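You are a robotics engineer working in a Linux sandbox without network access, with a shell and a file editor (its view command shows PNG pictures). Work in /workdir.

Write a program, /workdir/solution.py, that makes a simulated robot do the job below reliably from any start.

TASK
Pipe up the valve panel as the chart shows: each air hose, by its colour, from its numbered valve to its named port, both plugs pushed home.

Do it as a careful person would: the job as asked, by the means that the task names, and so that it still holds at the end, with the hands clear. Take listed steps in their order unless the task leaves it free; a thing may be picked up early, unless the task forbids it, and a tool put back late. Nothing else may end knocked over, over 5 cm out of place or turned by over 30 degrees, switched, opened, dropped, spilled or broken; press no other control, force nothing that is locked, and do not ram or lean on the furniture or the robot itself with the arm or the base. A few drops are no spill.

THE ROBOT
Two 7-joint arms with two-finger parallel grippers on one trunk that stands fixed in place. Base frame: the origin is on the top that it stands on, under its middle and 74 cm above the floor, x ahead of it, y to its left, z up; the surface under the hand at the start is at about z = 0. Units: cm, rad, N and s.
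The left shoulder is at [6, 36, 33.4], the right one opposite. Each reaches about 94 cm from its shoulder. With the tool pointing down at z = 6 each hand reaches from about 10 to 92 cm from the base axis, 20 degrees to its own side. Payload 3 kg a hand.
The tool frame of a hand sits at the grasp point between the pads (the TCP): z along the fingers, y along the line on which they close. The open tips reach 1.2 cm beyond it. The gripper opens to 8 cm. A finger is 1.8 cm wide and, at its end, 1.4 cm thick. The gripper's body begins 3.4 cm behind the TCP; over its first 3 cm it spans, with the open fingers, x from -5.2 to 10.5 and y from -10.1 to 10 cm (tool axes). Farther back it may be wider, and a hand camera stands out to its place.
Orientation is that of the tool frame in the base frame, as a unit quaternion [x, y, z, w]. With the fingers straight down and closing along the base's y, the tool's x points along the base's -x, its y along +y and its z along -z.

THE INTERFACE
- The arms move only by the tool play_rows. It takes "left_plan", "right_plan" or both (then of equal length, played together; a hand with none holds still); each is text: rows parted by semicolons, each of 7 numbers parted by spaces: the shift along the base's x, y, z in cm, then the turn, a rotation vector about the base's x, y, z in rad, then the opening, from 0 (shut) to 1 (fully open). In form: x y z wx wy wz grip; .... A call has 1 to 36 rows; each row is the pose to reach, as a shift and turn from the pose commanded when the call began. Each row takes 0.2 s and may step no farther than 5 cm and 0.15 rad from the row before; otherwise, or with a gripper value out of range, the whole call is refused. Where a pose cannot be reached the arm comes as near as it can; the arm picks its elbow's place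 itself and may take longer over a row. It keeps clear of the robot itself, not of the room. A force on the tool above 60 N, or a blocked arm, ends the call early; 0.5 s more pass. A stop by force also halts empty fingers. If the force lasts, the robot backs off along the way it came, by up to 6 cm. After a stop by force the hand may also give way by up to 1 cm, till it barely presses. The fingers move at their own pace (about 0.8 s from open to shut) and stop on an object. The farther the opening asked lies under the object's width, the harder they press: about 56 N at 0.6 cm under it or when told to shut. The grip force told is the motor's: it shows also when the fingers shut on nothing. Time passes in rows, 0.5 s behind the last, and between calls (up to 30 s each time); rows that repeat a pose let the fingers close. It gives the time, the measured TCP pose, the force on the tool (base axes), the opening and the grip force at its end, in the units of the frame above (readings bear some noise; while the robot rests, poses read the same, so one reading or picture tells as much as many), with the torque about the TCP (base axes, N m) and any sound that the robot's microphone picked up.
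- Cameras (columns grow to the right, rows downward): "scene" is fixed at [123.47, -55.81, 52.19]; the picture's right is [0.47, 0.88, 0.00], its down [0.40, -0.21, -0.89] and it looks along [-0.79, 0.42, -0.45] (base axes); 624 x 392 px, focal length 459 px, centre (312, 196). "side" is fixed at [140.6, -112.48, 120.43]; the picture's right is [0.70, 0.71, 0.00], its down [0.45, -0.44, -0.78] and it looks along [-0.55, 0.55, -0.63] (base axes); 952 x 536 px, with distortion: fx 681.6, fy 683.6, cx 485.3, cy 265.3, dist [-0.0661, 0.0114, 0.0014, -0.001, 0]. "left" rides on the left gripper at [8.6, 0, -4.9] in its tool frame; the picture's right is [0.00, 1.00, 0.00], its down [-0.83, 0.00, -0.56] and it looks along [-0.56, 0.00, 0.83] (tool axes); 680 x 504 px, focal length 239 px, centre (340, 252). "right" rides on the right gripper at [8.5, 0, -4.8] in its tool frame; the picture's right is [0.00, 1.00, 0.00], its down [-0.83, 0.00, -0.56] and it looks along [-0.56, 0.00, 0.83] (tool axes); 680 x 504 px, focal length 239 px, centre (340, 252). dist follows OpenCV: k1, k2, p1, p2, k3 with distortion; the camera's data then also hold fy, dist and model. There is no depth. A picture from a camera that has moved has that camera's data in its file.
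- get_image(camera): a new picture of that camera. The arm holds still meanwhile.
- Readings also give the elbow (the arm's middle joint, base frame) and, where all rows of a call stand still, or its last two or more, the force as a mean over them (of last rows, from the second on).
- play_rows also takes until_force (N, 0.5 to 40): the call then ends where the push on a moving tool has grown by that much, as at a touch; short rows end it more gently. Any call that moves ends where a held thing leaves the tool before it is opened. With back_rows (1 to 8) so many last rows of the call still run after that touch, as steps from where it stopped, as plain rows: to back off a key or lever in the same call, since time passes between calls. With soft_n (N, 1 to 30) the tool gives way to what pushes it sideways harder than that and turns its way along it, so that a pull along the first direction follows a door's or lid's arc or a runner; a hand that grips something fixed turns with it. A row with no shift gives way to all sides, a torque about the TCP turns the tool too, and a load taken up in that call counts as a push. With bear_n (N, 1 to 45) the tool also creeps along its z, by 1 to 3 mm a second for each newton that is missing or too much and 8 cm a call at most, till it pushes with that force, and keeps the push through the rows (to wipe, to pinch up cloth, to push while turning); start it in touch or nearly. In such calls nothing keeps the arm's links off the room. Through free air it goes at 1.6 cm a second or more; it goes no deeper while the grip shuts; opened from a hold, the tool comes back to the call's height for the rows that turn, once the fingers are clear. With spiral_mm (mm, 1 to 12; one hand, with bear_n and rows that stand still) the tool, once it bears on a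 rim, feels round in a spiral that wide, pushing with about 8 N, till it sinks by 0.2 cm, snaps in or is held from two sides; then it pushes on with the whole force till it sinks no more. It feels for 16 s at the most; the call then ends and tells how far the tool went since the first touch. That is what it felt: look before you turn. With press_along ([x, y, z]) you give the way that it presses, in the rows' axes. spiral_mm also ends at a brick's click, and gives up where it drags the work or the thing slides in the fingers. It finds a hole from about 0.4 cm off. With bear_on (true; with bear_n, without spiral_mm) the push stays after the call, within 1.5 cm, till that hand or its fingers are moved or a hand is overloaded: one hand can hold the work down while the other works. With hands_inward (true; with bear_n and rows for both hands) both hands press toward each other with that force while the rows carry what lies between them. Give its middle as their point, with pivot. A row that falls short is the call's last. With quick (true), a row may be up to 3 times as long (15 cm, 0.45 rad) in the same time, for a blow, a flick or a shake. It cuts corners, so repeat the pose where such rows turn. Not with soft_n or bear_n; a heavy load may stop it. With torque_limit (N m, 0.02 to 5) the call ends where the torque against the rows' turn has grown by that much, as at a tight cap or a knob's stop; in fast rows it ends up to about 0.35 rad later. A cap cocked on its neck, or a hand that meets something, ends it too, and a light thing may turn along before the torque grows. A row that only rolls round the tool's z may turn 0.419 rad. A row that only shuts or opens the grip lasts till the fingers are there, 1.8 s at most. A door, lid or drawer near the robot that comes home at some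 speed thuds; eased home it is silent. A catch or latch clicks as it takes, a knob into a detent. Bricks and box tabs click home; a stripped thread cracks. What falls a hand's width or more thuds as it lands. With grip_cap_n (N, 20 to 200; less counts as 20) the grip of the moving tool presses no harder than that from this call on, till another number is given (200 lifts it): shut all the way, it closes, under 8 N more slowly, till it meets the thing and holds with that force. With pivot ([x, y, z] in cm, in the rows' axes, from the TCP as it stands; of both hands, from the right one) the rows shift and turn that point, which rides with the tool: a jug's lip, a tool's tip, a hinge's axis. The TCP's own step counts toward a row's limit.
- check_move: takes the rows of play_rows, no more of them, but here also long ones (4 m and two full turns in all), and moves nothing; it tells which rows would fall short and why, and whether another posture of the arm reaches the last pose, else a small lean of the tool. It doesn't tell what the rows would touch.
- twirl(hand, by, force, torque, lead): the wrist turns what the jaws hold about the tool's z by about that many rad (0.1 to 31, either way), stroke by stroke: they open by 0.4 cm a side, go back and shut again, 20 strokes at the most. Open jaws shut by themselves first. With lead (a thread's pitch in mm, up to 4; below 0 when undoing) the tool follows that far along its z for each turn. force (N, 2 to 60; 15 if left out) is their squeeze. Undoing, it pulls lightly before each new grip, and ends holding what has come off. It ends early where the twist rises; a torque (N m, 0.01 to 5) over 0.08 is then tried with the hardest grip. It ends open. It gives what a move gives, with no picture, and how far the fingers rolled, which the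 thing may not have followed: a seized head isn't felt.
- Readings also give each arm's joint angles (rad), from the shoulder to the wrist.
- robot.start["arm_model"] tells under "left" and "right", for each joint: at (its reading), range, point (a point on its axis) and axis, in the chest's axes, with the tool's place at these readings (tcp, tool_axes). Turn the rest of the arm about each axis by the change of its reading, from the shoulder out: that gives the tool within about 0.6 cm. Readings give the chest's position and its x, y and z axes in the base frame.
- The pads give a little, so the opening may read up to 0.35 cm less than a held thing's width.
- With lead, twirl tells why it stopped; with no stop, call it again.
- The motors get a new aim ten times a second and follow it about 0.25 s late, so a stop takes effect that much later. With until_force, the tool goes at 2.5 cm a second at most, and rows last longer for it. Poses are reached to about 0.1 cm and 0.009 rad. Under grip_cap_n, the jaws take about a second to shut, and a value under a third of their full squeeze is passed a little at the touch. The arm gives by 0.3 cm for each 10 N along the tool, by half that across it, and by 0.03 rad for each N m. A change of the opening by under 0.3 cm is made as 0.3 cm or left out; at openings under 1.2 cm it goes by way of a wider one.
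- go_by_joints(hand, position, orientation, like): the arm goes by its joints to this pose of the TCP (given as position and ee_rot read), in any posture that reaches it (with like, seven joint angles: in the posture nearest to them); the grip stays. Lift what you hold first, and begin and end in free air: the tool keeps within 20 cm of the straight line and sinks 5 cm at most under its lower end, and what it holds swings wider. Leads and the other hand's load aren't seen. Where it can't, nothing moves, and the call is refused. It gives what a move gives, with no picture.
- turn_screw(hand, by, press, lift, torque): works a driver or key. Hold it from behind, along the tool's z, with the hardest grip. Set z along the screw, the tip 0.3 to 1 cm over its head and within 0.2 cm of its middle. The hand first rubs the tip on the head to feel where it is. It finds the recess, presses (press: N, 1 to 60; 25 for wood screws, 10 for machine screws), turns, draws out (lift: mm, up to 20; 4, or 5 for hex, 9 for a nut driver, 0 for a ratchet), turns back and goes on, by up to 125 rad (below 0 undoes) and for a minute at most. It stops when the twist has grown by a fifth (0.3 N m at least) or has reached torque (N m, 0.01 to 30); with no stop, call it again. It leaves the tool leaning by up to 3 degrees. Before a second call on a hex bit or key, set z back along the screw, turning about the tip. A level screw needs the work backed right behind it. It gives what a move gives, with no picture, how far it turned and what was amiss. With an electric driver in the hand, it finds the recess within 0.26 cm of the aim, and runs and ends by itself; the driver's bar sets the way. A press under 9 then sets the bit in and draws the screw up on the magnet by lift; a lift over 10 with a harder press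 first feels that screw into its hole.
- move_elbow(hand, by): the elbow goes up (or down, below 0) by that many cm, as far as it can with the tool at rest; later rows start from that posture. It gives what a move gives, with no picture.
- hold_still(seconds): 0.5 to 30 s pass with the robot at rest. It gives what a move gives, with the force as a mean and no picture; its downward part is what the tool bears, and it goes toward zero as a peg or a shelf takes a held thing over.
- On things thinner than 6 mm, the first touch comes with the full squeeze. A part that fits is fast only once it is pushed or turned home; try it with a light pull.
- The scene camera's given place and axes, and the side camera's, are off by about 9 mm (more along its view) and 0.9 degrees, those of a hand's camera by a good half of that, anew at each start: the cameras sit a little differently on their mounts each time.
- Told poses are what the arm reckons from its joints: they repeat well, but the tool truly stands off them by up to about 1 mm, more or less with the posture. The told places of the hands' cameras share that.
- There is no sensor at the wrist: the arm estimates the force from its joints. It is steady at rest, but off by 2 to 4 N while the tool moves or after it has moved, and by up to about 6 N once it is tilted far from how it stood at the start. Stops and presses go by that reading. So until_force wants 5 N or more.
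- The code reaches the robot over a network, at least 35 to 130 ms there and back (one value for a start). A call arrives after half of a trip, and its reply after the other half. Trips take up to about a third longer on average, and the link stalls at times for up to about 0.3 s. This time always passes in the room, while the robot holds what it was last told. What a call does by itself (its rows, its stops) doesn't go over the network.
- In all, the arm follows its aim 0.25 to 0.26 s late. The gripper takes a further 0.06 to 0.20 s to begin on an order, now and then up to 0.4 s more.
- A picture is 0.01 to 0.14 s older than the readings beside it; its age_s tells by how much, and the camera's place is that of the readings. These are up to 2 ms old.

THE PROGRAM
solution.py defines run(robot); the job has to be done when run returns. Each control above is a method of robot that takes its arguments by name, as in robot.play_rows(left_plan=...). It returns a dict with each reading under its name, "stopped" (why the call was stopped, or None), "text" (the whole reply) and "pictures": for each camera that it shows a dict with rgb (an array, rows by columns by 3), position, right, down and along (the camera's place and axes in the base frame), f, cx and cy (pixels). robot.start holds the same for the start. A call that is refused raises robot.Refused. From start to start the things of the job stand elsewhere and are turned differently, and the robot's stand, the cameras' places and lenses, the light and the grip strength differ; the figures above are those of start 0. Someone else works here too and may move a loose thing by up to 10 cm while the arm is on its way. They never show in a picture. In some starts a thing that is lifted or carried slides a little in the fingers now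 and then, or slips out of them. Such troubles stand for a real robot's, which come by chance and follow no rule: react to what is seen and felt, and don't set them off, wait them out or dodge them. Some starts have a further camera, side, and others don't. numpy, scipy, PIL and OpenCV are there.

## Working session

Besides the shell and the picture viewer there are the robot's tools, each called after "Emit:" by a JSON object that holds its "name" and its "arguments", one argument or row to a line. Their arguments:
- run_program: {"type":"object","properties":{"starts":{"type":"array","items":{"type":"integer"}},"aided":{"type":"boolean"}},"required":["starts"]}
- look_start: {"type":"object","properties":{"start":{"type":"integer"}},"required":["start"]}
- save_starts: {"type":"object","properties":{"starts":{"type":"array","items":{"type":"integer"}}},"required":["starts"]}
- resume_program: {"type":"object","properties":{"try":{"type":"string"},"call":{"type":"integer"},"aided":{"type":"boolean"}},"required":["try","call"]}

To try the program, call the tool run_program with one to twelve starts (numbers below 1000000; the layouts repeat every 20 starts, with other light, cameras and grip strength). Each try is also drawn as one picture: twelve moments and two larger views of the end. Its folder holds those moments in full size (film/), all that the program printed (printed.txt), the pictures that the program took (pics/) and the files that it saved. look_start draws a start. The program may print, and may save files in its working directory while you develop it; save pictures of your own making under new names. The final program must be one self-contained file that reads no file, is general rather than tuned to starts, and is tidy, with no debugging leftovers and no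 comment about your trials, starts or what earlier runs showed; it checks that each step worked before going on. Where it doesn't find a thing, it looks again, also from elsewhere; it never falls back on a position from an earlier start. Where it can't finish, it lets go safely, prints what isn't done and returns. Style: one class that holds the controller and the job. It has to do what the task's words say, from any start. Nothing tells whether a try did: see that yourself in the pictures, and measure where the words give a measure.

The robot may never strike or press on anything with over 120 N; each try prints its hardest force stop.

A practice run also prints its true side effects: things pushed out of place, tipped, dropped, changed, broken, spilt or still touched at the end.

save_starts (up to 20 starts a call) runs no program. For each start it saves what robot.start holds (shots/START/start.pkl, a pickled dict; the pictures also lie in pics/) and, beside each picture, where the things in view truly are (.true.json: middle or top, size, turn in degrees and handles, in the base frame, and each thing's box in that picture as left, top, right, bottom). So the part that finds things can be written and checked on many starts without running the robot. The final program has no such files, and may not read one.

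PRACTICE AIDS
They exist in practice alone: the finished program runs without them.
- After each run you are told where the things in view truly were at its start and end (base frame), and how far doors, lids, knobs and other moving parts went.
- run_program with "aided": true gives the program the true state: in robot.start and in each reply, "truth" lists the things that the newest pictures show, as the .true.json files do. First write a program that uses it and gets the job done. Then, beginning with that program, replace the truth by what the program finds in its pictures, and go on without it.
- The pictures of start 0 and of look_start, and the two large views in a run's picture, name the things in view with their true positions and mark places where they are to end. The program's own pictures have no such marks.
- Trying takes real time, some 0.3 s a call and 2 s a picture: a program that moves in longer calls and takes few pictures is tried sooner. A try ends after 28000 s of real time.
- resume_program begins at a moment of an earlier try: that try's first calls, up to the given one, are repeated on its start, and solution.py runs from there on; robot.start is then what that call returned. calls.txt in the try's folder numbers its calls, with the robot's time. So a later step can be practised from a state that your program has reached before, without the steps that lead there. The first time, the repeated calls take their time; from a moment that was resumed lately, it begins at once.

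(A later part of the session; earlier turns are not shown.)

Emit:
{"name": "run_program", "arguments": {
  "starts": [126,129,130,131,132,133,134,135,136,137,138,139]
}}

```text
start 126: the program ran to its end; ended at 1571 s after 712 calls; force stops 0; side effects: none; picture: runs/031_start126/film.png
truly, at the start (base frame, cm): blue air hose middle [50.1, -12.8, 0.3]; blue hose plug middle [19.2, -11.6, 0.6], turned -133.0 degrees; blue hose plug middle [77.7, -25.3, 0.6], turned -51.0 degrees; red air hose middle [36.6, -26.6, 0.2]; red hose plug middle [10.5, -12.0, 0.6], turned -109.0 degrees; red hose plug middle [65.3, -26.9, 0.6], turned -86.0 degrees; yellow air hose middle [37.3, -0.9, 0.2]; yellow hose plug middle [7.3, 9.3, 0.6], turned 4.0 degrees; yellow hose plug middle [67.3, -10.6, 0.6], turned -114.0 degrees; green air hose middle [58.2, -20.6, 0.2]; green hose plug middle [30.8, -12.6, 0.6], turned 70.0 degrees; green hose plug middle [88.1, -16.0, 0.6], turned 64.0 degrees; black air hose middle [55.1, -6.4, 0.4]; black hose plug middle [24.5, 1.3, 0.6], turned -129.0 degrees; black hose plug middle [86.3, -11.4, 0.6], turned 85.0 degrees; white air hose middle [42.1, -6.8, 0.7]
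truly, at the end (base frame, cm): blue air hose middle [44.1, -9.4, 1.9]; blue hose plug middle [22.5, 6.1, 3.9], turned 91.0 degrees; blue hose plug middle [64.5, -1.3, 3.9], turned 174.0 degrees; red air hose middle [42.3, -11.6, 1.9]; red hose plug middle [26.7, 5.3, 3.9], turned 167.0 degrees; red hose plug middle [56.2, 0.1, 3.9], turned -33.0 degrees; yellow air hose middle [48.2, -11.2, 1.6]; yellow hose plug middle [30.8, 4.6, 3.9], turned 170.0 degrees; yellow hose plug middle [60.3, -0.6, 3.9], turned 170.0 degrees; green air hose middle [52.7, -12.8, 1.6]; green hose plug middle [34.9, 3.9, 3.9], turned 27.0 degrees; green hose plug middle [72.7, -2.8, 3.8], turned -148.0 degrees; black air hose middle [48.8, -7.6, 1.5]; black hose plug middle [39.0, 3.1, 3.9], turned -28.0 degrees; black hose plug middle [68.6, -2.0, 3.9], turned 176.0 degrees; white air hose middle [56.3, -11.9, 2.5]

start 129: the program ran to its end; ended at 2239 s after 1021 calls; force stops 0; side effects: none; picture: runs/031_start129/film.png
truly, at the start (base frame, cm): blue air hose middle [31.9, 2.5, -0.3]; blue hose plug middle [21.2, 28.0, 0.1], turned -124.0 degrees; blue hose plug middle [36.6, -27.2, 0.1], turned -144.0 degrees; red air hose middle [19.0, -6.8, -0.2]; red hose plug middle [9.2, 23.1, 0.1], turned 83.0 degrees; red hose plug middle [26.3, -36.7, 0.1], turned -5.0 degrees; yellow air hose middle [34.9, -0.6, -0.3]; yellow hose plug middle [34.6, 30.5, 0.1], turned 47.0 degrees; yellow hose plug middle [39.9, -31.0, 0.1], turned -147.0 degrees; green air hose middle [31.9, -19.7, -0.3]; green hose plug middle [24.5, 11.1, 0.1], turned 99.0 degrees; green hose plug middle [39.5, -50.5, 0.1], turned 99.0 degrees; black air hose middle [41.4, -7.4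, -0.3]; black hose plug middle [36.6, 23.9, 0.1], turned 161.0 degrees; black hose plug middle [46.3, -38.8, 0.1], turned 97.0 degrees; white air hose middle [21.3, -9.3, -0.3]
truly, at the end (base frame, cm): blue air hose middle [31.2, -0.4, 0.8]; blue hose plug middle [39.9, 22.6, 3.3], turned 70.0 degrees; blue hose plug middle [46.9, -19.4, 3.3], turned 103.0 degrees; red air hose middle [28.2, 1.9, 1.4]; red hose plug middle [40.6, 18.5, 3.3], turned -81.0 degrees; red hose plug middle [45.6, -11.1, 3.3], turned -98.0 degrees; yellow air hose middle [32.0, -7.9, 1.5]; yellow hose plug middle [41.3, 14.3, 3.3], turned -80.0 degrees; yellow hose plug middle [46.3, -15.3, 3.3], turned -96.0 degrees; green air hose middle [31.9, -11.2, 1.0]; green hose plug middle [42.0, 10.2, 3.3], turned 27.0 degrees; green hose plug middle [48.3, -27.7, 3.3], turned -103.0 degrees; black air hose middle [31.5, -14.3, 1.8]; black hose plug middle [42.7, 6.0, 3.4], turned -81.0 degrees; black hose plug middle [47.6, -23.6, 3.3], turned -81.0 degrees; white air hose middle [33.1, -16.9, 1.8]

start 130: the program ran to its end; ended at 1794 s after 803 calls; force stops 0; side effects: none; picture: runs/031_start130/film.png
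truly, at the start (base frame, cm): blue air hose middle [32.3, 18.3, -0.1]; blue hose plug middle [36.7, 49.7, 0.3], turned 177.0 degrees; blue hose plug middle [27.9, -13.1, 0.3], turned 93.0 degrees; red air hose middle [21.5, 27.9, -0.1]; red hose plug middle [32.5, 57.5, 0.3], turned -28.0 degrees; red hose plug middle [10.6, -1.7, 0.3], turned 57.0 degrees; yellow air hose middle [45.1, 24.0, 0.0]; yellow hose plug middle [47.4, 55.0, 0.3], turned -180.0 degrees; yellow hose plug middle [34.9, -5.5, 0.3], turned -112.0 degrees; green air hose middle [26.3, 10.6, 0.1]; green hose plug middle [29.4, 40.3, 0.3], turned 35.0 degrees; green hose plug middle [11.8, -16.2, 0.3], turned 134.0 degrees; black air hose middle [38.2, 9.6, -0.1]; black hose plug middle [41.7, 40.5, 0.3], turned -12.0 degrees; black hose plug middle [31.4, -20.2, 0.3], turned 26.0 degrees; white air hose middle [20.6, 23.1, 0.1]
truly, at the end (base frame, cm): blue air hose middle [35.5, 24.5, 1.5]; blue hose plug middle [50.8, 45.7, 3.5], turned -6.0 degrees; blue hose plug middle [44.9, 3.5, 3.5], turned -98.0 degrees; red air hose middle [33.4, 28.5, 1.4]; red hose plug middle [50.2, 41.5, 3.5], turned -41.0 degrees; red hose plug middle [46.0, 11.8, 3.5], turned 125.0 degrees; yellow air hose middle [36.5, 22.5, 1.1]; yellow hose plug middle [49.6, 37.3, 3.6], turned 81.0 degrees; yellow hose plug middle [45.4, 7.6, 3.6], turned -98.0 degrees; green air hose middle [33.6, 16.4, 1.7]; green hose plug middle [49.0, 33.2, 3.5], turned -81.0 degrees; green hose plug middle [43.7, -4.8, 3.5], turned -112.0 degrees; black air hose middle [32.7, 15.9, 1.2]; black hose plug middle [48.4, 29.0, 3.5], turned -95.0 degrees; black hose plug middle [44.3, -0.7, 3.5], turned 114.0 degrees; white air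 hose middle [32.6, 8.8, 1.1]

start 131: the program ran to its end; ended at 1621 s after 711 calls; force stops 1, the hardest at 60 N; side effects: none; picture: runs/031_start131/film.png
truly, at the start (base frame, cm): blue air hose middle [35.5, -10.9, -0.4]; blue hose plug middle [5.3, -9.9, -0.2], turned -101.0 degrees; blue hose plug middle [65.7, -16.6, -0.2], turned 7.0 degrees; red air hose middle [46.6, -27.5, -0.5]; red hose plug middle [15.7, -26.4, -0.2], turned -124.0 degrees; red hose plug middle [76.3, -36.3, -0.2], turned -172.0 degrees; yellow air hose middle [41.5, -3.7, -0.5]; yellow hose plug middle [71.9, -9.2, -0.2], turned -99.0 degrees; green air hose middle [50.2, -21.0, -0.5]; green hose plug middle [19.8, -13.5, -0.2], turned -144.0 degrees; green hose plug middle [81.1, -22.9, -0.2], turned -139.0 degrees; black air hose middle [51.5, -10.5, -0.5]; black hose plug middle [22.3, 1.2, -0.2], turned -97.0 degrees; black hose plug middle [81.3, -20.5, -0.2], turned 63.0 degrees; white air hose middle [44.6, -22.9, -0.3]; white hose plug middle [14.0, -17.1, -0.2], turned -102.0 degrees
truly, at the end (base frame, cm): blue air hose middle [40.5, -12.0, 0.7]; blue hose plug middle [22.9, 5.2, 3.1], turned -135.0 degrees; blue hose plug middle [64.2, -5.0, 3.1], turned -174.0 degrees; red air hose middle [39.2, -14.1, 1.0]; red hose plug middle [26.9, 4.2, 3.1], turned -110.0 degrees; red hose plug middle [56.1, -3.0, 3.1], turned -27.0 degrees; yellow air hose middle [47.1, -14.2, 1.2]; yellow hose plug middle [31.0, 3.2, 3.1], turned 66.0 degrees; yellow hose plug middle [60.1, -4.0, 3.1], turned -18.0 degrees; green air hose middle [51.1, -15.6, 0.9]; green hose plug middle [35.1, 2.2, 3.1], turned 50.0 degrees; green hose plug middle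 [72.4, -7.0, 3.1], turned -108.0 degrees; black air hose middle [53.7, -14.8, 0.8]; black hose plug middle [39.1, 1.2, 3.1], turned -10.0 degrees; black hose plug middle [68.3, -6.0, 3.1], turned 21.0 degrees; white air hose middle [56.8, -16.9, 1.2]

start 132: the program ran to its end; ended at 1730 s after 781 calls; force stops 0; side effects: none; picture: runs/031_start132/film.png
truly, at the start (base frame, cm): blue air hose middle [31.1, -2.7, -0.1]; blue hose plug middle [30.1, 27.1, 0.0], turned 123.0 degrees; blue hose plug middle [24.3, -31.0, 0.0], turned -115.0 degrees; red air hose middle [23.8, 7.1, -0.3]; red hose plug middle [35.9, 35.6, 0.0], turned -19.0 degrees; red hose plug middle [12.3, -21.9, 0.0], turned -38.0 degrees; yellow air hose middle [38.1, -11.3, -0.2]; yellow hose plug middle [39.0, 20.0, 0.0], turned -27.0 degrees; yellow hose plug middle [36.6, -42.4, 0.0], turned 138.0 degrees; green air hose middle [26.9, -17.6, -0.2]; green hose plug middle [21.2, 13.1, 0.1], turned -74.0 degrees; green hose plug middle [23.4, -48.3, 0.0], turned 17.0 degrees; black air hose middle [35.4, -2.6, -0.1]; black hose plug middle [38.4, 25.8, 0.1], turned -138.0 degrees; black hose plug middle [32.1, -32.1, 0.0], turned -126.0 degrees; white air hose middle [22.5, -2.0, -0.2]
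truly, at the end (base frame, cm): blue air hose middle [30.9, 2.9, 1.2]; blue hose plug middle [45.3, 24.2, 3.3], turned -83.0 degrees; blue hose plug middle [41.1, -18.1, 3.3], turned 155.0 degrees; red air hose middle [28.9, 8.3, 1.2]; red hose plug middle [44.9, 20.1, 3.3], turned -11.0 degrees; red hose plug middle [41.9, -9.8, 3.3], turned 85.0 degrees; yellow air hose middle [29.2, -2.1, 1.1]; yellow hose plug middle [44.5, 15.9, 3.3], turned 83.0 degrees; yellow hose plug middle [41.5, -14.0, 3.3], turned -130.0 degrees; green air hose middle [28.7, -7.2, 1.4]; green hose plug middle [44.1, 11.7, 3.3], turned 10.0 degrees; green hose plug middle [40.3, -26.5, 3.3], turned 123.0 degrees; black air hose middle [28.1, -5.9, 0.8]; black hose plug middle [43.7, 7.5, 3.3], turned -73.0 degrees; black hose plug middle [40.7, -22.3, 3.3], turned 98.0 degrees; white air hose middle [29.6, -11.7, 1.6]

start 133: the program ran to its end; ended at 2854 s after 1298 calls; force stops 0; side effects: none; picture: runs/031_start133/film.png
truly, at the start (base frame, cm): blue air hose middle [39.1, -0.6, -0.2]; blue hose plug middle [30.2, 28.7, 0.1], turned -147.0 degrees; blue hose plug middle [38.6, -31.9, 0.1], turned 9.0 degrees; red air hose middle [16.1, -9.9, -0.2]; red hose plug middle [17.1, 18.3, 0.1], turned -47.0 degrees; red hose plug middle [17.6, -39.7, 0.1], turned -19.0 degrees; yellow air hose middle [35.1, -11.8, -0.2]; yellow hose plug middle [34.9, 18.3, 0.1], turned -27.0 degrees; yellow hose plug middle [36.9, -42.7, 0.1], turned -173.0 degrees; green air hose middle [27.4, -4.2, -0.2]; green hose plug middle [21.8, 26.9, 0.1], turned 89.0 degrees; green hose plug middle [31.9, -35.5, 0.1], turned 157.0 degrees; black air hose middle [43.6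, -13.4, -0.2]; black hose plug middle [39.6, 18.1, 0.1], turned -86.0 degrees; black hose plug middle [46.6, -44.8, 0.1], turned -12.0 degrees; white air hose middle [22.4, -19.5, -0.2]
truly, at the end (base frame, cm): blue air hose middle [32.1, -3.4, 0.8]; blue hose plug middle [41.0, 19.8, 3.4], turned -3.0 degrees; blue hose plug middle [47.2, -22.4, 3.4], turned -127.0 degrees; red air hose middle [32.6, -6.9, 1.4]; red hose plug middle [41.6, 15.6, 3.4], turned 44.0 degrees; red hose plug middle [46.0, -14.1, 3.4], turned -82.0 degrees; yellow air hose middle [30.8, -8.2, 1.2]; yellow hose plug middle [42.2, 11.5, 3.4], turned -35.0 degrees; yellow hose plug middle [46.6, -18.2, 3.4], turned 160.0 degrees; green air hose middle [32.3, -14.9, 1.8]; green hose plug middle [42.8, 7.3, 3.4], turned 98.0 degrees; green hose plug middle [48.4, -30.7, 3.4], turned -132.0 degrees; black air hose middle [31.9, -13.7, 1.1]; black hose plug middle [43.4, 3.2, 3.4], turned 73.0 degrees; black hose plug middle [47.8, -26.5, 3.4], turned -163.0 degrees; white air hose middle [34.0, -18.9, 1.6]

start 134: the program ran to its end; ended at 2092 s after 932 calls; force stops 0; side effects: none; picture: runs/031_start134/film.png
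truly, at the start (base frame, cm): blue air hose middle [30.4, -12.8, -0.5]; blue hose plug middle [25.4, 17.2, -0.2], turned -16.0 degrees; blue hose plug middle [33.2, -43.1, -0.2], turned -9.0 degrees; red air hose middle [22.0, -12.6, -0.4]; red hose plug middle [18.8, 17.9, -0.2], turned -2.0 degrees; red hose plug middle [25.2, -42.6, -0.2], turned -140.0 degrees; yellow air hose middle [38.9, -23.3, -0.5]; yellow hose plug middle [33.1, 7.7, -0.2], turned 178.0 degrees; yellow hose plug middle [39.2, -54.2, -0.2], turned -34.0 degrees; green air hose middle [30.9, -21.0, -0.4]; green hose plug middle [25.9, 9.4, -0.2], turned -97.0 degrees; green hose plug middle [32.9, -51.7, -0.2], turned -144.0 degrees; black air hose middle [42.3, -9.2, -0.5]; black hose plug middle [37.4, 22.0, -0.2], turned 165.0 degrees; black hose plug middle [46.6, -40.6, -0.2], turned 157.0 degrees; white air hose middle [26.3, -27.4, -0.4]
truly, at the end (base frame, cm): blue air hose middle [32.0, -11.5, 0.8]; blue hose plug middle [40.2, 13.2, 3.1], turned -37.0 degrees; blue hose plug middle [47.2, -28.8, 3.1], turned -114.0 degrees; red air hose middle [29.8, -11.2, 1.6]; red hose plug middle [40.9, 9.1, 3.1], turned -67.0 degrees; red hose plug middle [45.8, -20.6, 3.1], turned -141.0 degrees; yellow air hose middle [29.9, -14.5, 0.8]; yellow hose plug middle [41.5, 4.9, 3.1], turned 90.0 degrees; yellow hose plug middle [46.5, -24.7, 3.1], turned -165.0 degrees; green air hose middle [32.4, -17.8, 0.7]; green hose plug middle [42.2, 0.8, 3.1], turned -74.0 degrees; green hose plug middle [48.5, -37.1, 3.1], turned -102.0 degrees; black air hose middle [30.7, -17.6, 1.6]; black hose plug middle [42.9, -3.4, 3.1], turned 98.0 degrees; black hose plug middle [47.8, -33.0, 3.2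], turned 98.0 degrees; white air hose middle [33.4, -28.7, 1.1]

start 135: the program ran to its end; ended at 1806 s after 827 calls; force stops 1, the hardest at 60 N; side effects: none; picture: runs/031_start135/film.png
truly, at the start (base frame, cm): blue air hose middle [48.3, -11.4, 0.3]; blue hose plug middle [16.8, -8.7, 0.7], turned -124.0 degrees; blue hose plug middle [79.7, -12.2, 0.7], turned -176.0 degrees; red air hose middle [53.5, -28.1, 0.3]; red hose plug middle [24.6, -21.9, 0.7], turned 53.0 degrees; red hose plug middle [84.8, -28.7, 0.7], turned 84.0 degrees; yellow air hose middle [55.9, -6.1, 0.3]; yellow hose plug middle [24.3, -4.7, 0.7], turned -177.0 degrees; yellow hose plug middle [87.5, -8.6, 0.7], turned -137.0 degrees; green air hose middle [38.8, -17.4, 0.4]; green hose plug middle [7.1, -17.5, 0.7], turned -152.0 degrees; green hose plug middle [70.1, -14.2, 0.7], turned -137.0 degrees; black air hose middle [57.2, -1.5, 0.3]; black hose plug middle [25.6, 1.1, 0.7], turned 19.0 degrees; black hose plug middle [88.8, -4.0, 0.7], turned 18.0 degrees; white air hose middle [38.5, -16.6, 0.3]
truly, at the end (base frame, cm): blue air hose middle [42.9, -8.3, 1.6]; blue hose plug middle [21.4, 6.8, 3.9], turned 41.0 degrees; blue hose plug middle [63.5, 0.5, 3.9], turned 172.0 degrees; red air hose middle [44.0, -6.3, 2.5]; red hose plug middle [25.5, 6.1, 3.9], turned 11.0 degrees; red hose plug middle [55.2, 1.8, 3.9], turned -85.0 degrees; yellow air hose middle [46.3, -8.2, 2.4]; yellow hose plug middle [29.7, 5.5, 3.9], turned 138.0 degrees; yellow hose plug middle [59.3, 1.1, 3.9], turned -153.0 degrees; green air hose middle [48.8, -10.4, 2.0]; green hose plug middle [33.8, 4.9, 3.9], turned 114.0 degrees; green hose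 plug middle [71.8, -0.7, 3.9], turned 173.0 degrees; black air hose middle [57.9, -3.7, 2.0]; black hose plug middle [38.0, 4.3, 4.0], turned 174.0 degrees; black hose plug middle [67.7, -0.1, 3.9], turned -64.0 degrees; white air hose middle [54.3, -5.3, 2.7]

start 136: the program ran to its end; ended at 1623 s after 726 calls; force stops 0; side effects: none; picture: runs/031_start136/film.png
truly, at the start (base frame, cm): blue air hose middle [29.7, -7.0, -0.3]; blue hose plug middle [28.9, 22.0, 0.0], turned -41.0 degrees; blue hose plug middle [34.1, -37.0, 0.0], turned -22.0 degrees; red air hose middle [20.3, -16.7, -0.3]; red hose plug middle [16.4, 14.7, 0.0], turned 128.0 degrees; red hose plug middle [26.2, -47.3, 0.0], turned -165.0 degrees; yellow air hose middle [34.6, -15.8, -0.1]; yellow hose plug middle [32.5, 13.4, 0.1], turned -124.0 degrees; yellow hose plug middle [43.5, -45.8, 0.0], turned -83.0 degrees; green air hose middle [26.4, 0.0, 0.0]; green hose plug middle [15.4, 27.7, 0.1], turned -64.0 degrees; green hose plug middle [34.4, -29.2, 0.0], turned 20.0 degrees; black air hose middle [37.6, 3.4, -0.3]; black hose plug middle [33.4, 34.9, 0.0], turned 83.0 degrees; black hose plug middle [41.7, -28.0, 0.0], turned 97.0 degrees; white air hose middle [26.0, -9.3, -0.3]
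truly, at the end (base frame, cm): blue air hose middle [31.7, -0.2, 1.3]; blue hose plug middle [40.3, 24.3, 3.3], turned 78.0 degrees; blue hose plug middle [46.8, -17.8, 3.3], turned -111.0 degrees; red air hose middle [32.0, -2.0, 1.5]; red hose plug middle [40.9, 20.2, 3.3], turned -63.0 degrees; red hose plug middle [45.5, -9.5, 3.3], turned -151.0 degrees; yellow air hose middle [29.4, -2.1, 0.9]; yellow hose plug middle [41.5, 16.0, 3.3], turned -1.0 degrees; yellow hose plug middle [46.1, -13.6, 3.3], turned 110.0 degrees; green air hose middle [31.6, -8.8, 1.4]; green hose plug middle [42.2, 11.9, 3.3], turned 59.0 degrees; green hose plug middle [48.1, -26.1, 3.3], turned -130.0 degrees; black air hose middle [32.6, -5.7, 0.9]; black hose plug middle [42.8, 7.7, 3.3], turned -13.0 degrees; black hose plug middle [47.4, -21.9, 3.3], turned -158.0 degrees; white air hose middle [33.0, -17.2, 1.3]

start 137: the program ran to its end; ended at 1770 s after 778 calls; force stops 0; side effects: none; picture: runs/031_start137/film.png
truly, at the start (base frame, cm): blue air hose middle [33.8, -26.2, 0.1]; blue hose plug middle [27.8, 4.7, 0.5], turned 71.0 degrees; blue hose plug middle [35.3, -57.5, 0.5], turned -66.0 degrees; red air hose middle [24.6, -9.2, 0.2]; red hose plug middle [23.2, 22.4, 0.5], turned -115.0 degrees; red hose plug middle [22.2, -40.6, 0.5], turned -95.0 degrees; yellow air hose middle [36.5, -14.3, 0.1]; yellow hose plug middle [31.0, 16.8, 0.5], turned 103.0 degrees; yellow hose plug middle [46.1, -44.2, 0.5], turned -165.0 degrees; green air hose middle [28.6, -20.2, 0.3]; green hose plug middle [18.5, 9.8, 0.5], turned 54.0 degrees; green hose plug middle [33.8, -50.9, 0.5], turned -151.0 degrees; black air hose middle [41.6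, -3.8, 0.1]; black hose plug middle [34.0, 26.9, 0.5], turned 90.0 degrees; black hose plug middle [49.0, -34.5, 0.5], turned 48.0 degrees; white air hose middle [22.2, -21.0, 0.1]
truly, at the end (base frame, cm): blue air hose middle [32.4, -8.4, 1.5]; blue hose plug middle [39.7, 16.5, 3.7], turned 43.0 degrees; blue hose plug middle [48.3, -25.2, 3.8], turned -101.0 degrees; red air hose middle [30.4, -7.3, 1.5]; red hose plug middle [40.6, 12.4, 3.8], turned 24.0 degrees; red hose plug middle [46.6, -17.0, 3.8], turned -101.0 degrees; yellow air hose middle [31.9, -7.2, 1.4]; yellow hose plug middle [41.4, 8.3, 3.7], turned 78.0 degrees; yellow hose plug middle [47.5, -21.1, 3.7], turned -82.0 degrees; green air hose middle [33.3, -16.4, 1.4]; green hose plug middle [42.3, 4.2, 3.7], turned 55.0 degrees; green hose plug middle [50.0, -33.5, 3.8], turned 178.0 degrees; black air hose middle [31.8, -13.7, 1.7]; black hose plug middle [43.1, 0.1, 3.8], turned -47.0 degrees; black hose plug middle [49.2, -29.3, 3.7], turned -158.0 degrees; white air hose middle [34.5, -25.1, 2.0]

start 138: the program ran to its end; ended at 1636 s after 719 calls; force stops 0; side effects: none; picture: runs/031_start138/film.png
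truly, at the start (base frame, cm): blue air hose middle [30.5, -1.8, 1.0]; blue hose plug middle [33.9, 26.7, 0.7], turned -127.0 degrees; blue hose plug middle [33.5, -31.9, 0.7], turned -159.0 degrees; red air hose middle [18.9, 5.8, 0.4]; red hose plug middle [28.4, 35.0, 0.7], turned 170.0 degrees; red hose plug middle [13.4, -24.4, 0.7], turned -35.0 degrees; yellow air hose middle [33.4, 3.7, 0.5]; yellow hose plug middle [40.5, 34.5, 0.7], turned 52.0 degrees; yellow hose plug middle [28.4, -27.2, 0.7], turned 134.0 degrees; green air hose middle [29.2, 14.2, 0.3]; green hose plug middle [32.2, 45.8, 0.7], turned 85.0 degrees; green hose plug middle [26.1, -17.4, 0.7], turned 78.0 degrees; black air hose middle [44.0, 10.9, 0.3]; black hose plug middle [48.6, 41.9, 0.7], turned -176.0 degrees; black hose plug middle [40.8, -20.1, 0.7], turned -24.0 degrees; white air hose middle [22.8, -2.1, 0.3]
truly, at the end (base frame, cm): blue air hose middle [34.3, 16.8, 1.7]; blue hose plug middle [48.8, 38.1, 4.0], turned -54.0 degrees; blue hose plug middle [44.4, -4.3, 4.0], turned 70.0 degrees; red air hose middle [32.7, 17.0, 2.0]; red hose plug middle [48.4, 33.9, 3.9], turned -79.0 degrees; red hose plug middle [45.3, 4.0, 4.0], turned 97.0 degrees; yellow air hose middle [32.7, 14.2, 1.3]; yellow hose plug middle [47.9, 29.7, 3.9], turned 84.0 degrees; yellow hose plug middle [44.8, -0.1, 4.0], turned 85.0 degrees; green air hose middle [32.3, 9.4, 1.8]; green hose plug middle [47.5, 25.5, 3.9], turned -77.0 degrees; green hose plug middle [43.6, -12.7, 4.0], turned 163.0 degrees; black air hose middle [32.6, 11.7, 2.1]; black hose plug middle [47.1, 21.4, 3.9], turned 84.0 degrees; black hose plug middle [44.0, -8.5, 4.0], turned -96.0 degrees; white air hose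 middle [31.3, -0.5, 2.1]

start 139: the program ran to its end; ended at 1833 s after 843 calls; force stops 0; side effects: none; picture: runs/031_start139/film.png
truly, at the start (base frame, cm): blue air hose middle [36.4, -12.8, 0.2]; blue hose plug middle [10.2, 0.9, 0.5], turned 48.0 degrees; blue hose plug middle [66.9, -19.7, 0.5], turned 27.0 degrees; red air hose middle [37.9, -30.4, 0.2]; red hose plug middle [10.8, -16.0, 0.5], turned 75.0 degrees; red hose plug middle [68.6, -35.6, 0.5], turned -136.0 degrees; yellow air hose middle [46.1, -7.5, 0.2]; yellow hose plug middle [17.1, 4.7, 0.5], turned 155.0 degrees; yellow hose plug middle [76.5, -13.1, 0.5], turned -83.0 degrees; green air hose middle [53.0, -20.6, 0.2]; green hose plug middle [22.1, -13.9, 0.5], turned 166.0 degrees; green hose plug middle [84.0, -25.8, 0.5], turned -122.0 degrees; black air hose middle [59.3, -6.2, 0.2]; black hose plug middle [28.8, 1.8, 0.5], turned 94.0 degrees; black hose plug middle [90.5, -11.4, 0.5], turned 136.0 degrees; white air hose middle [51.4, -26.2, 0.2]
truly, at the end (base frame, cm): blue air hose middle [41.3, -11.3, 1.4]; blue hose plug middle [22.7, 5.1, 3.8], turned -28.0 degrees; blue hose plug middle [64.4, -3.3, 3.8], turned -160.0 degrees; red air hose middle [39.4, -13.4, 1.8]; red hose plug middle [26.8, 4.3, 3.8], turned -84.0 degrees; red hose plug middle [56.2, -1.7, 3.8], turned -177.0 degrees; yellow air hose middle [47.5, -12.9, 1.7]; yellow hose plug middle [30.9, 3.5, 3.8], turned 142.0 degrees; yellow hose plug middle [60.3, -2.5, 3.8], turned -14.0 degrees; green air hose middle [51.6, -14.5, 1.6]; green hose plug middle [35.0, 2.6, 3.8], turned -3.0 degrees; green hose plug middle [72.6, -5.0, 3.8], turned -147.0 degrees;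 black air hose middle [54.8, -15.2, 1.6]; black hose plug middle [39.1, 1.8, 3.8], turned 162.0 degrees; black hose plug middle [68.5, -4.2, 3.8], turned 179.0 degrees; white air hose middle [58.2, -16.0, 2.0]
```

```bash
cd /workdir; cat dev/endview.py; wc -c runs/031_*/printed.txt; python3 dev/endview.py tmp/end031a.png runs/031_start{126,129,130,131,132,133}; python3 dev/endview.py tmp/end031b.png runs/031_start{134,135,136,137,138,139}; cat tmp/v2.py; ls runs/031_start131 
```

```text
import sys,glob,cv2,numpy as np,json
out=sys.argv[1]; rows=[]
for d in sys.argv[2:]:
    fs=sorted(glob.glob(d+'/pics/*.png'),key=lambda f:int(f.split('/')[-1].split('_')[0]))[-2:]
    ims=[]
    for f in fs:
        i=cv2.imread(f)[:400]
        ims.append(i)
    s=cv2.imread(sorted(glob.glob(d+'/film/11_*.png'))[0]); s=cv2.resize(s,(640,400))
    cv2.putText(s,d.split('/')[-1],(3,390),0,.7,(0,0,255),2)
    rows.append(np.hstack(ims+[s]))
cv2.imwrite(out,np.vstack(rows))
0 runs/031_start126/printed.txt
0 runs/031_start129/printed.txt
0 runs/031_start130/printed.txt
0 runs/031_start131/printed.txt
0 runs/031_start132/printed.txt
0 runs/031_start133/printed.txt
0 runs/031_start134/printed.txt
0 runs/031_start135/printed.txt
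0 runs/031_start136/printed.txt
0 runs/031_start137/printed.txt
0 runs/031_start138/printed.txt
0 runs/031_start139/printed.txt
0 total
import sys,pickle,numpy as np
sys.path.insert(0,'/workdir')
import lib
np.set_printoptions(precision=2,suppress=True,linewidth=200)
for f in sys.argv[1:]:
    try: d=pickle.load(open(f'/workdir/runs/{f}/data.pkl','rb'))
    except Exception as e: print(f,e); continue
    P=d['state']['panel']
    hist={}
    for p in d['pics']:
        for x in p['truth'] or []:
            if 'plug' in x['name']:
                dd=np.array(x['centre'])-P.sockets
                k=np.linalg.norm(dd,axis=1).argmin()
                if np.linalg.norm(dd[k])<2.4:
                    hist.setdefault(int(k),[]).append((p['n'],float(dd[k]@P.inward),x.get('tilt')))
    last=' '.join('%3.0f'%(-100*v[-1][1]) for k,v in sorted(hist.items()))
    pulls=[]
    for k,v in sorted(hist.items()):
        a=np.array([y[1] for y in v])
        if a.max()-a[-1]>0.035: pulls.append('s%d:%.2f@%d'%(k,a.max()-a[-1],v[np.diff(a).argmin()+1][0]))
    log=open(f'/workdir/runs/{f}/log.txt').read()
    print(f,last,pulls,'pops',[l.split()[0] for l in log.split('\n') if 'pop' in l and 'heard' in l and 'pop' in l.split('heard')[1].split(']')[0]])
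calls.txt
film
film.png
pics
printed.txt
solution.py
```

View /workdir/tmp/end031a.png

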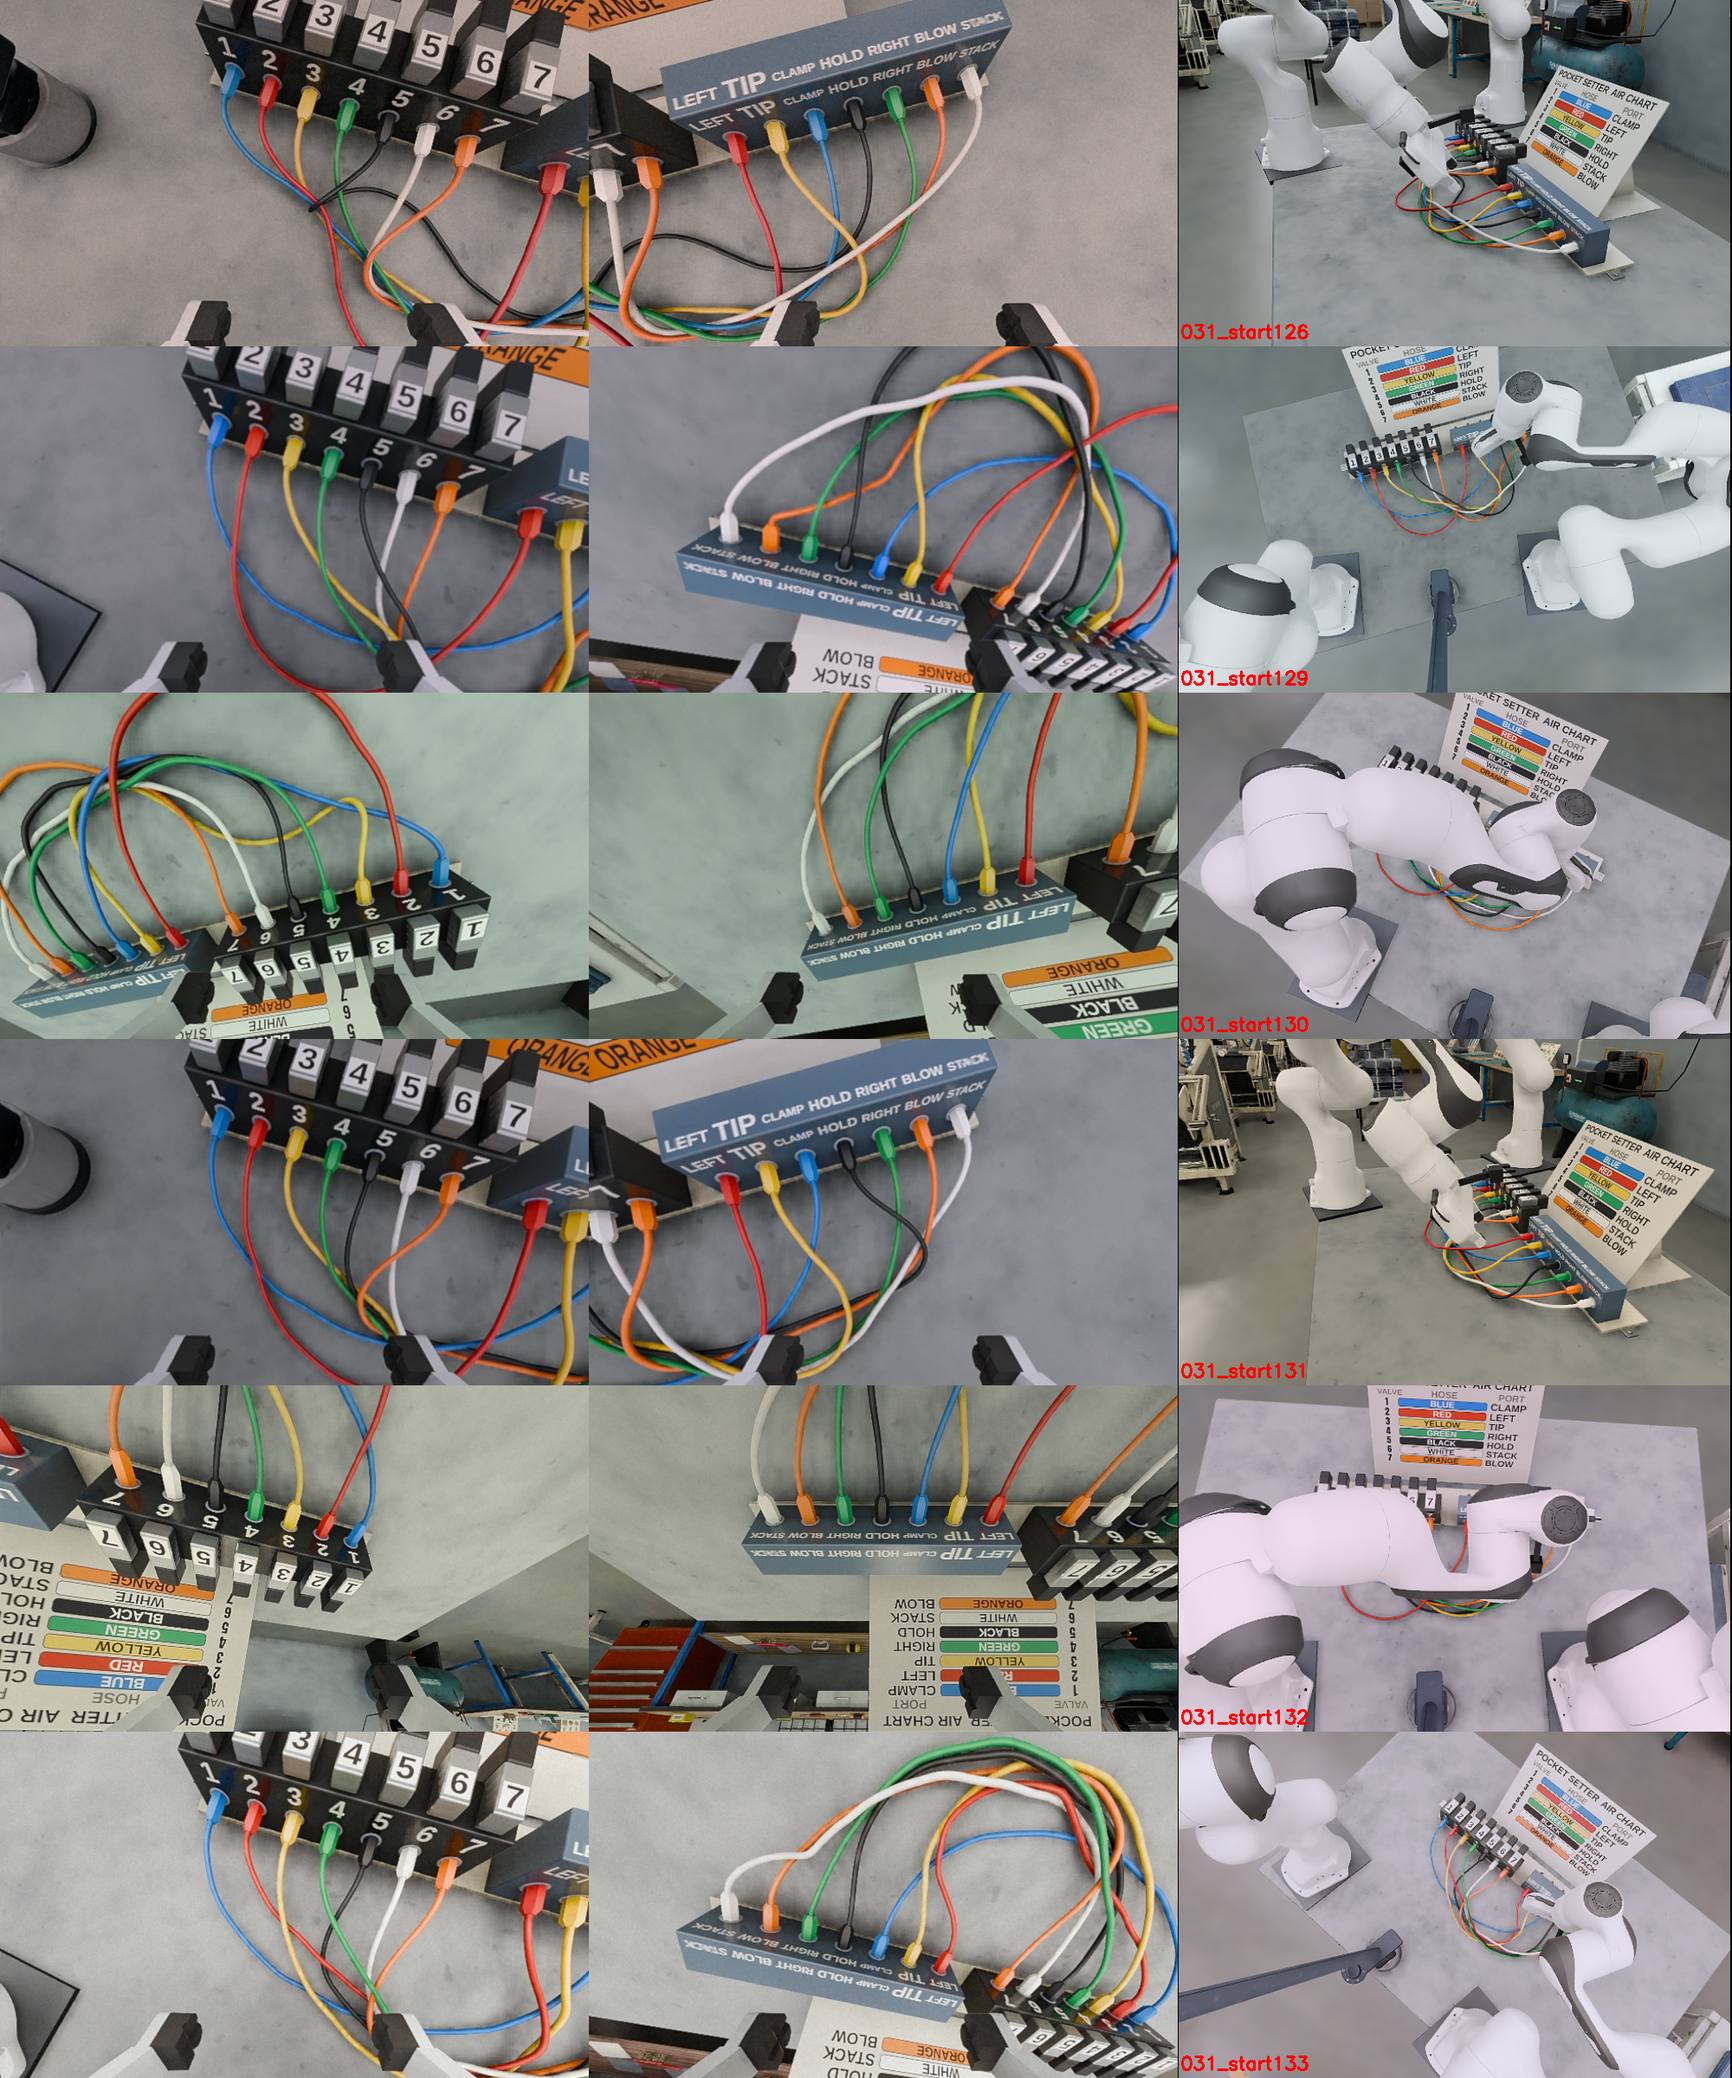

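View /workdir/tmp/end031b.png

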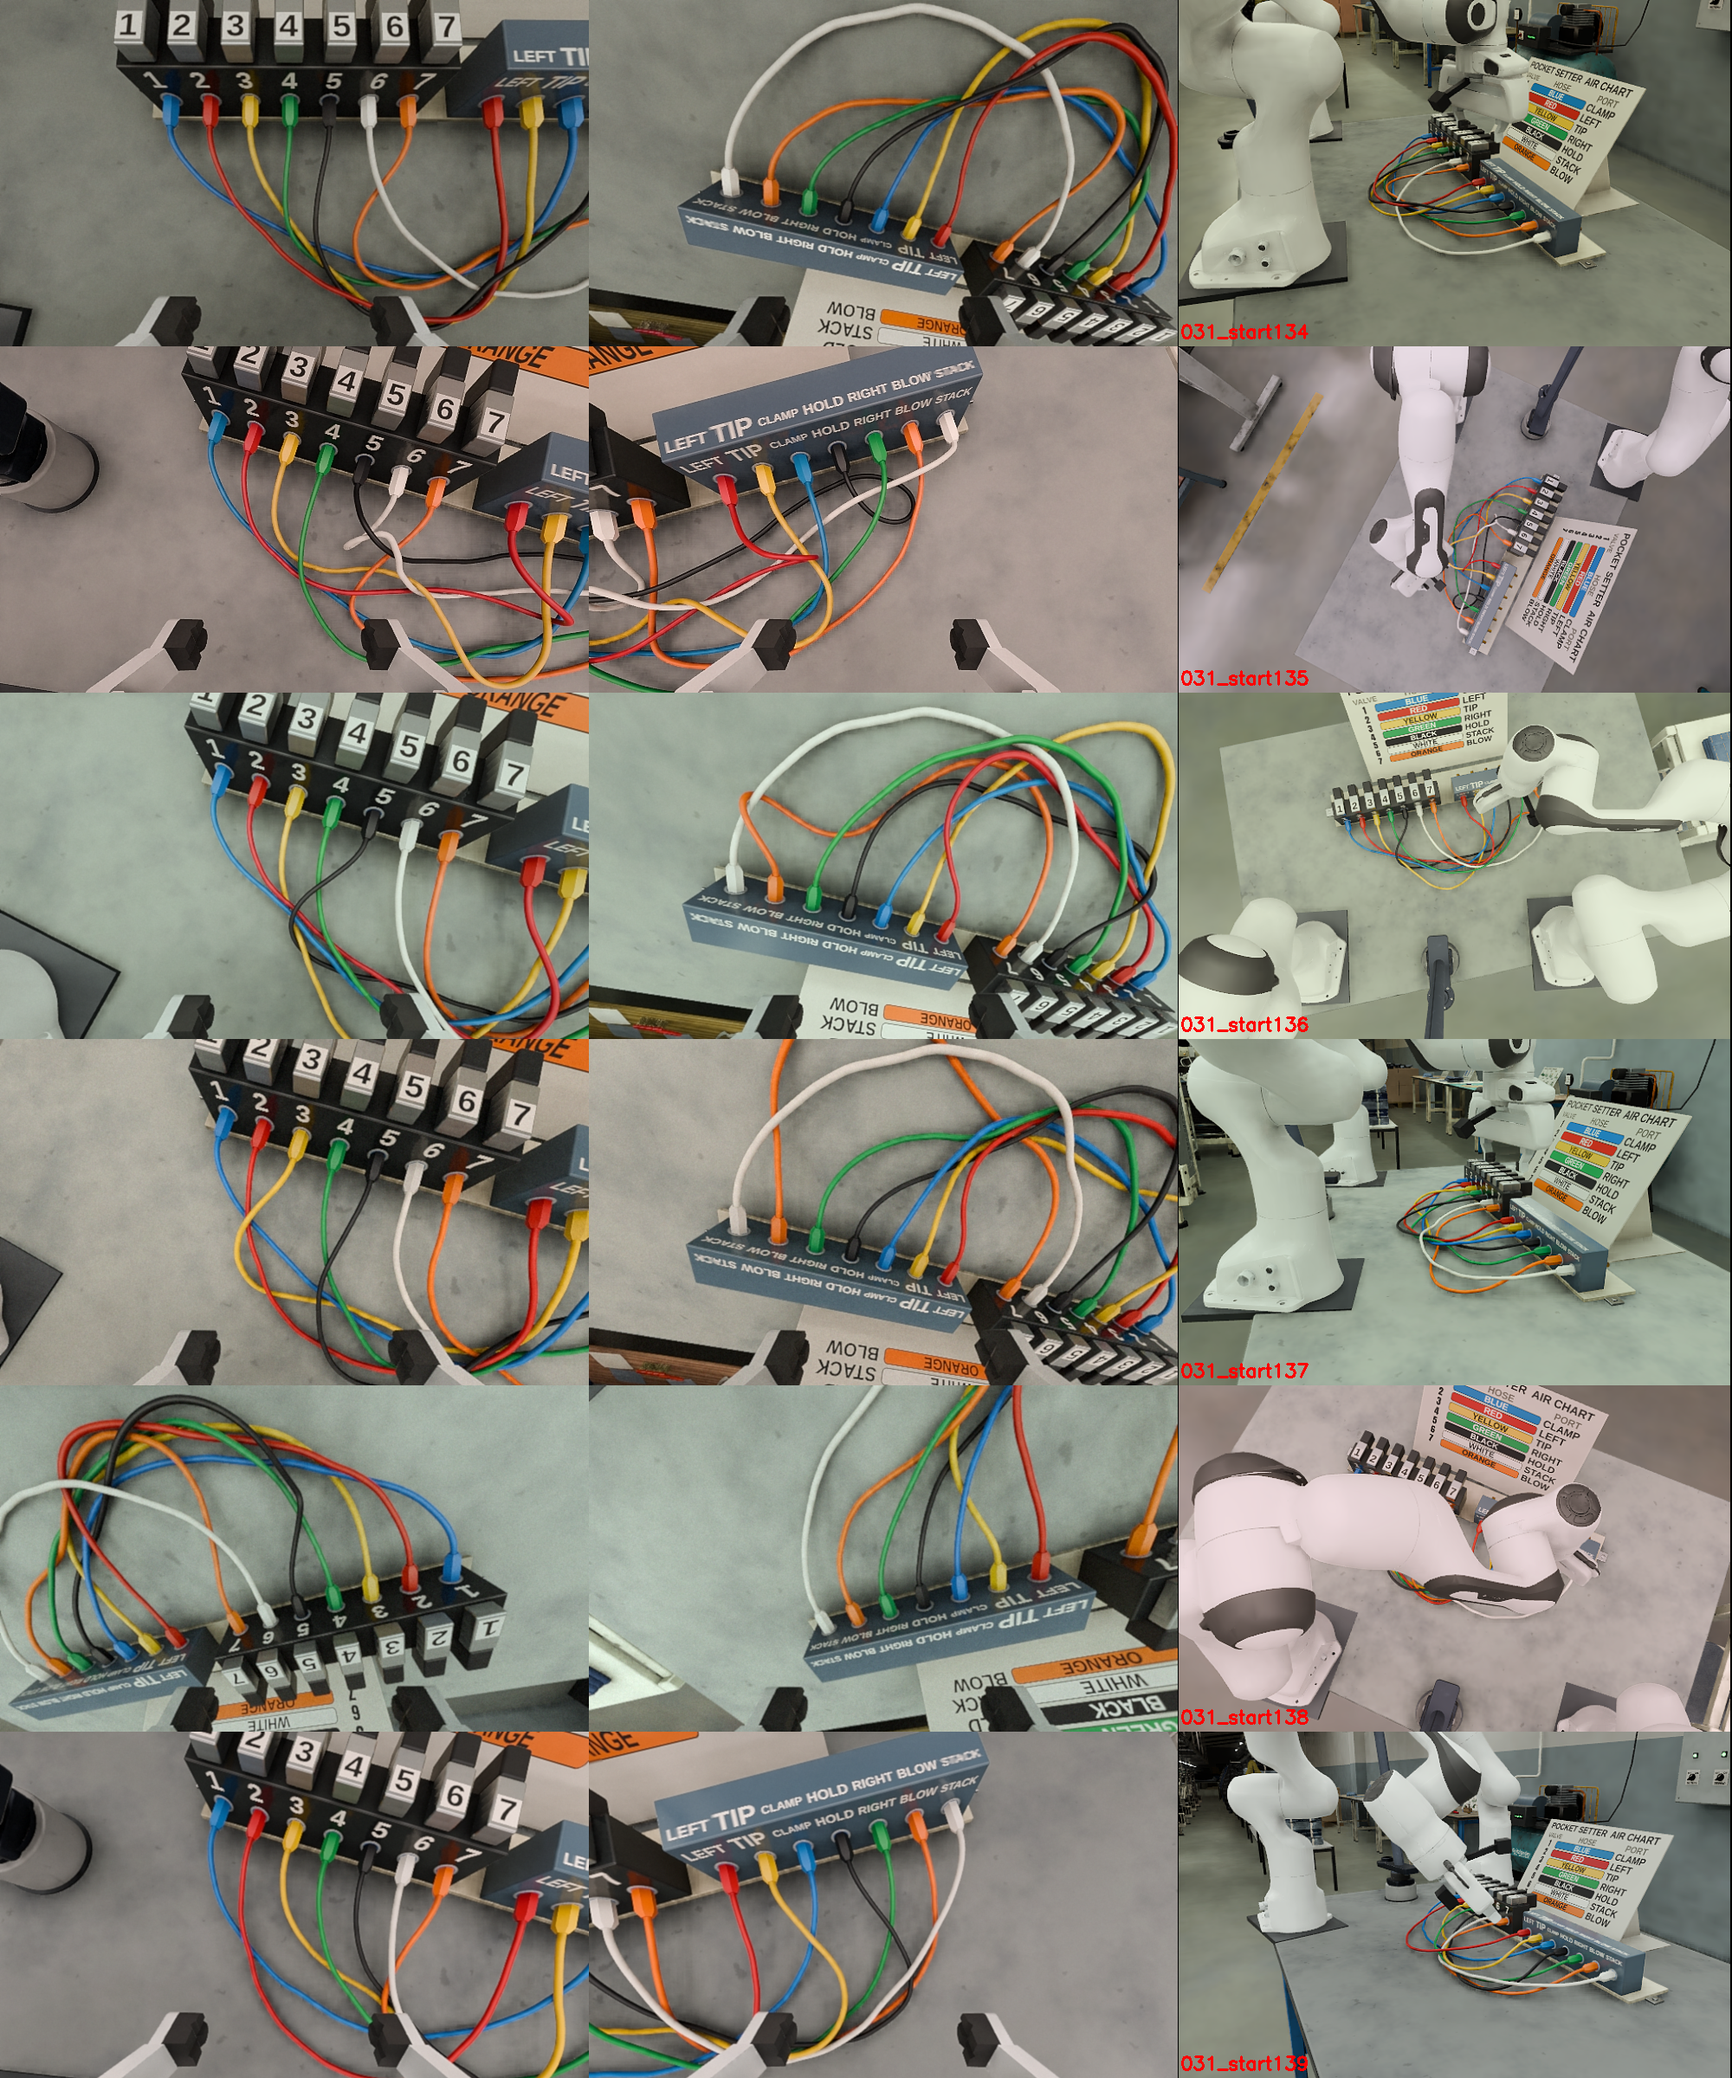

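```bash
cd /workdir; cmp solution.py runs/031_start131/solution.py && echo same
```

```text
same
```

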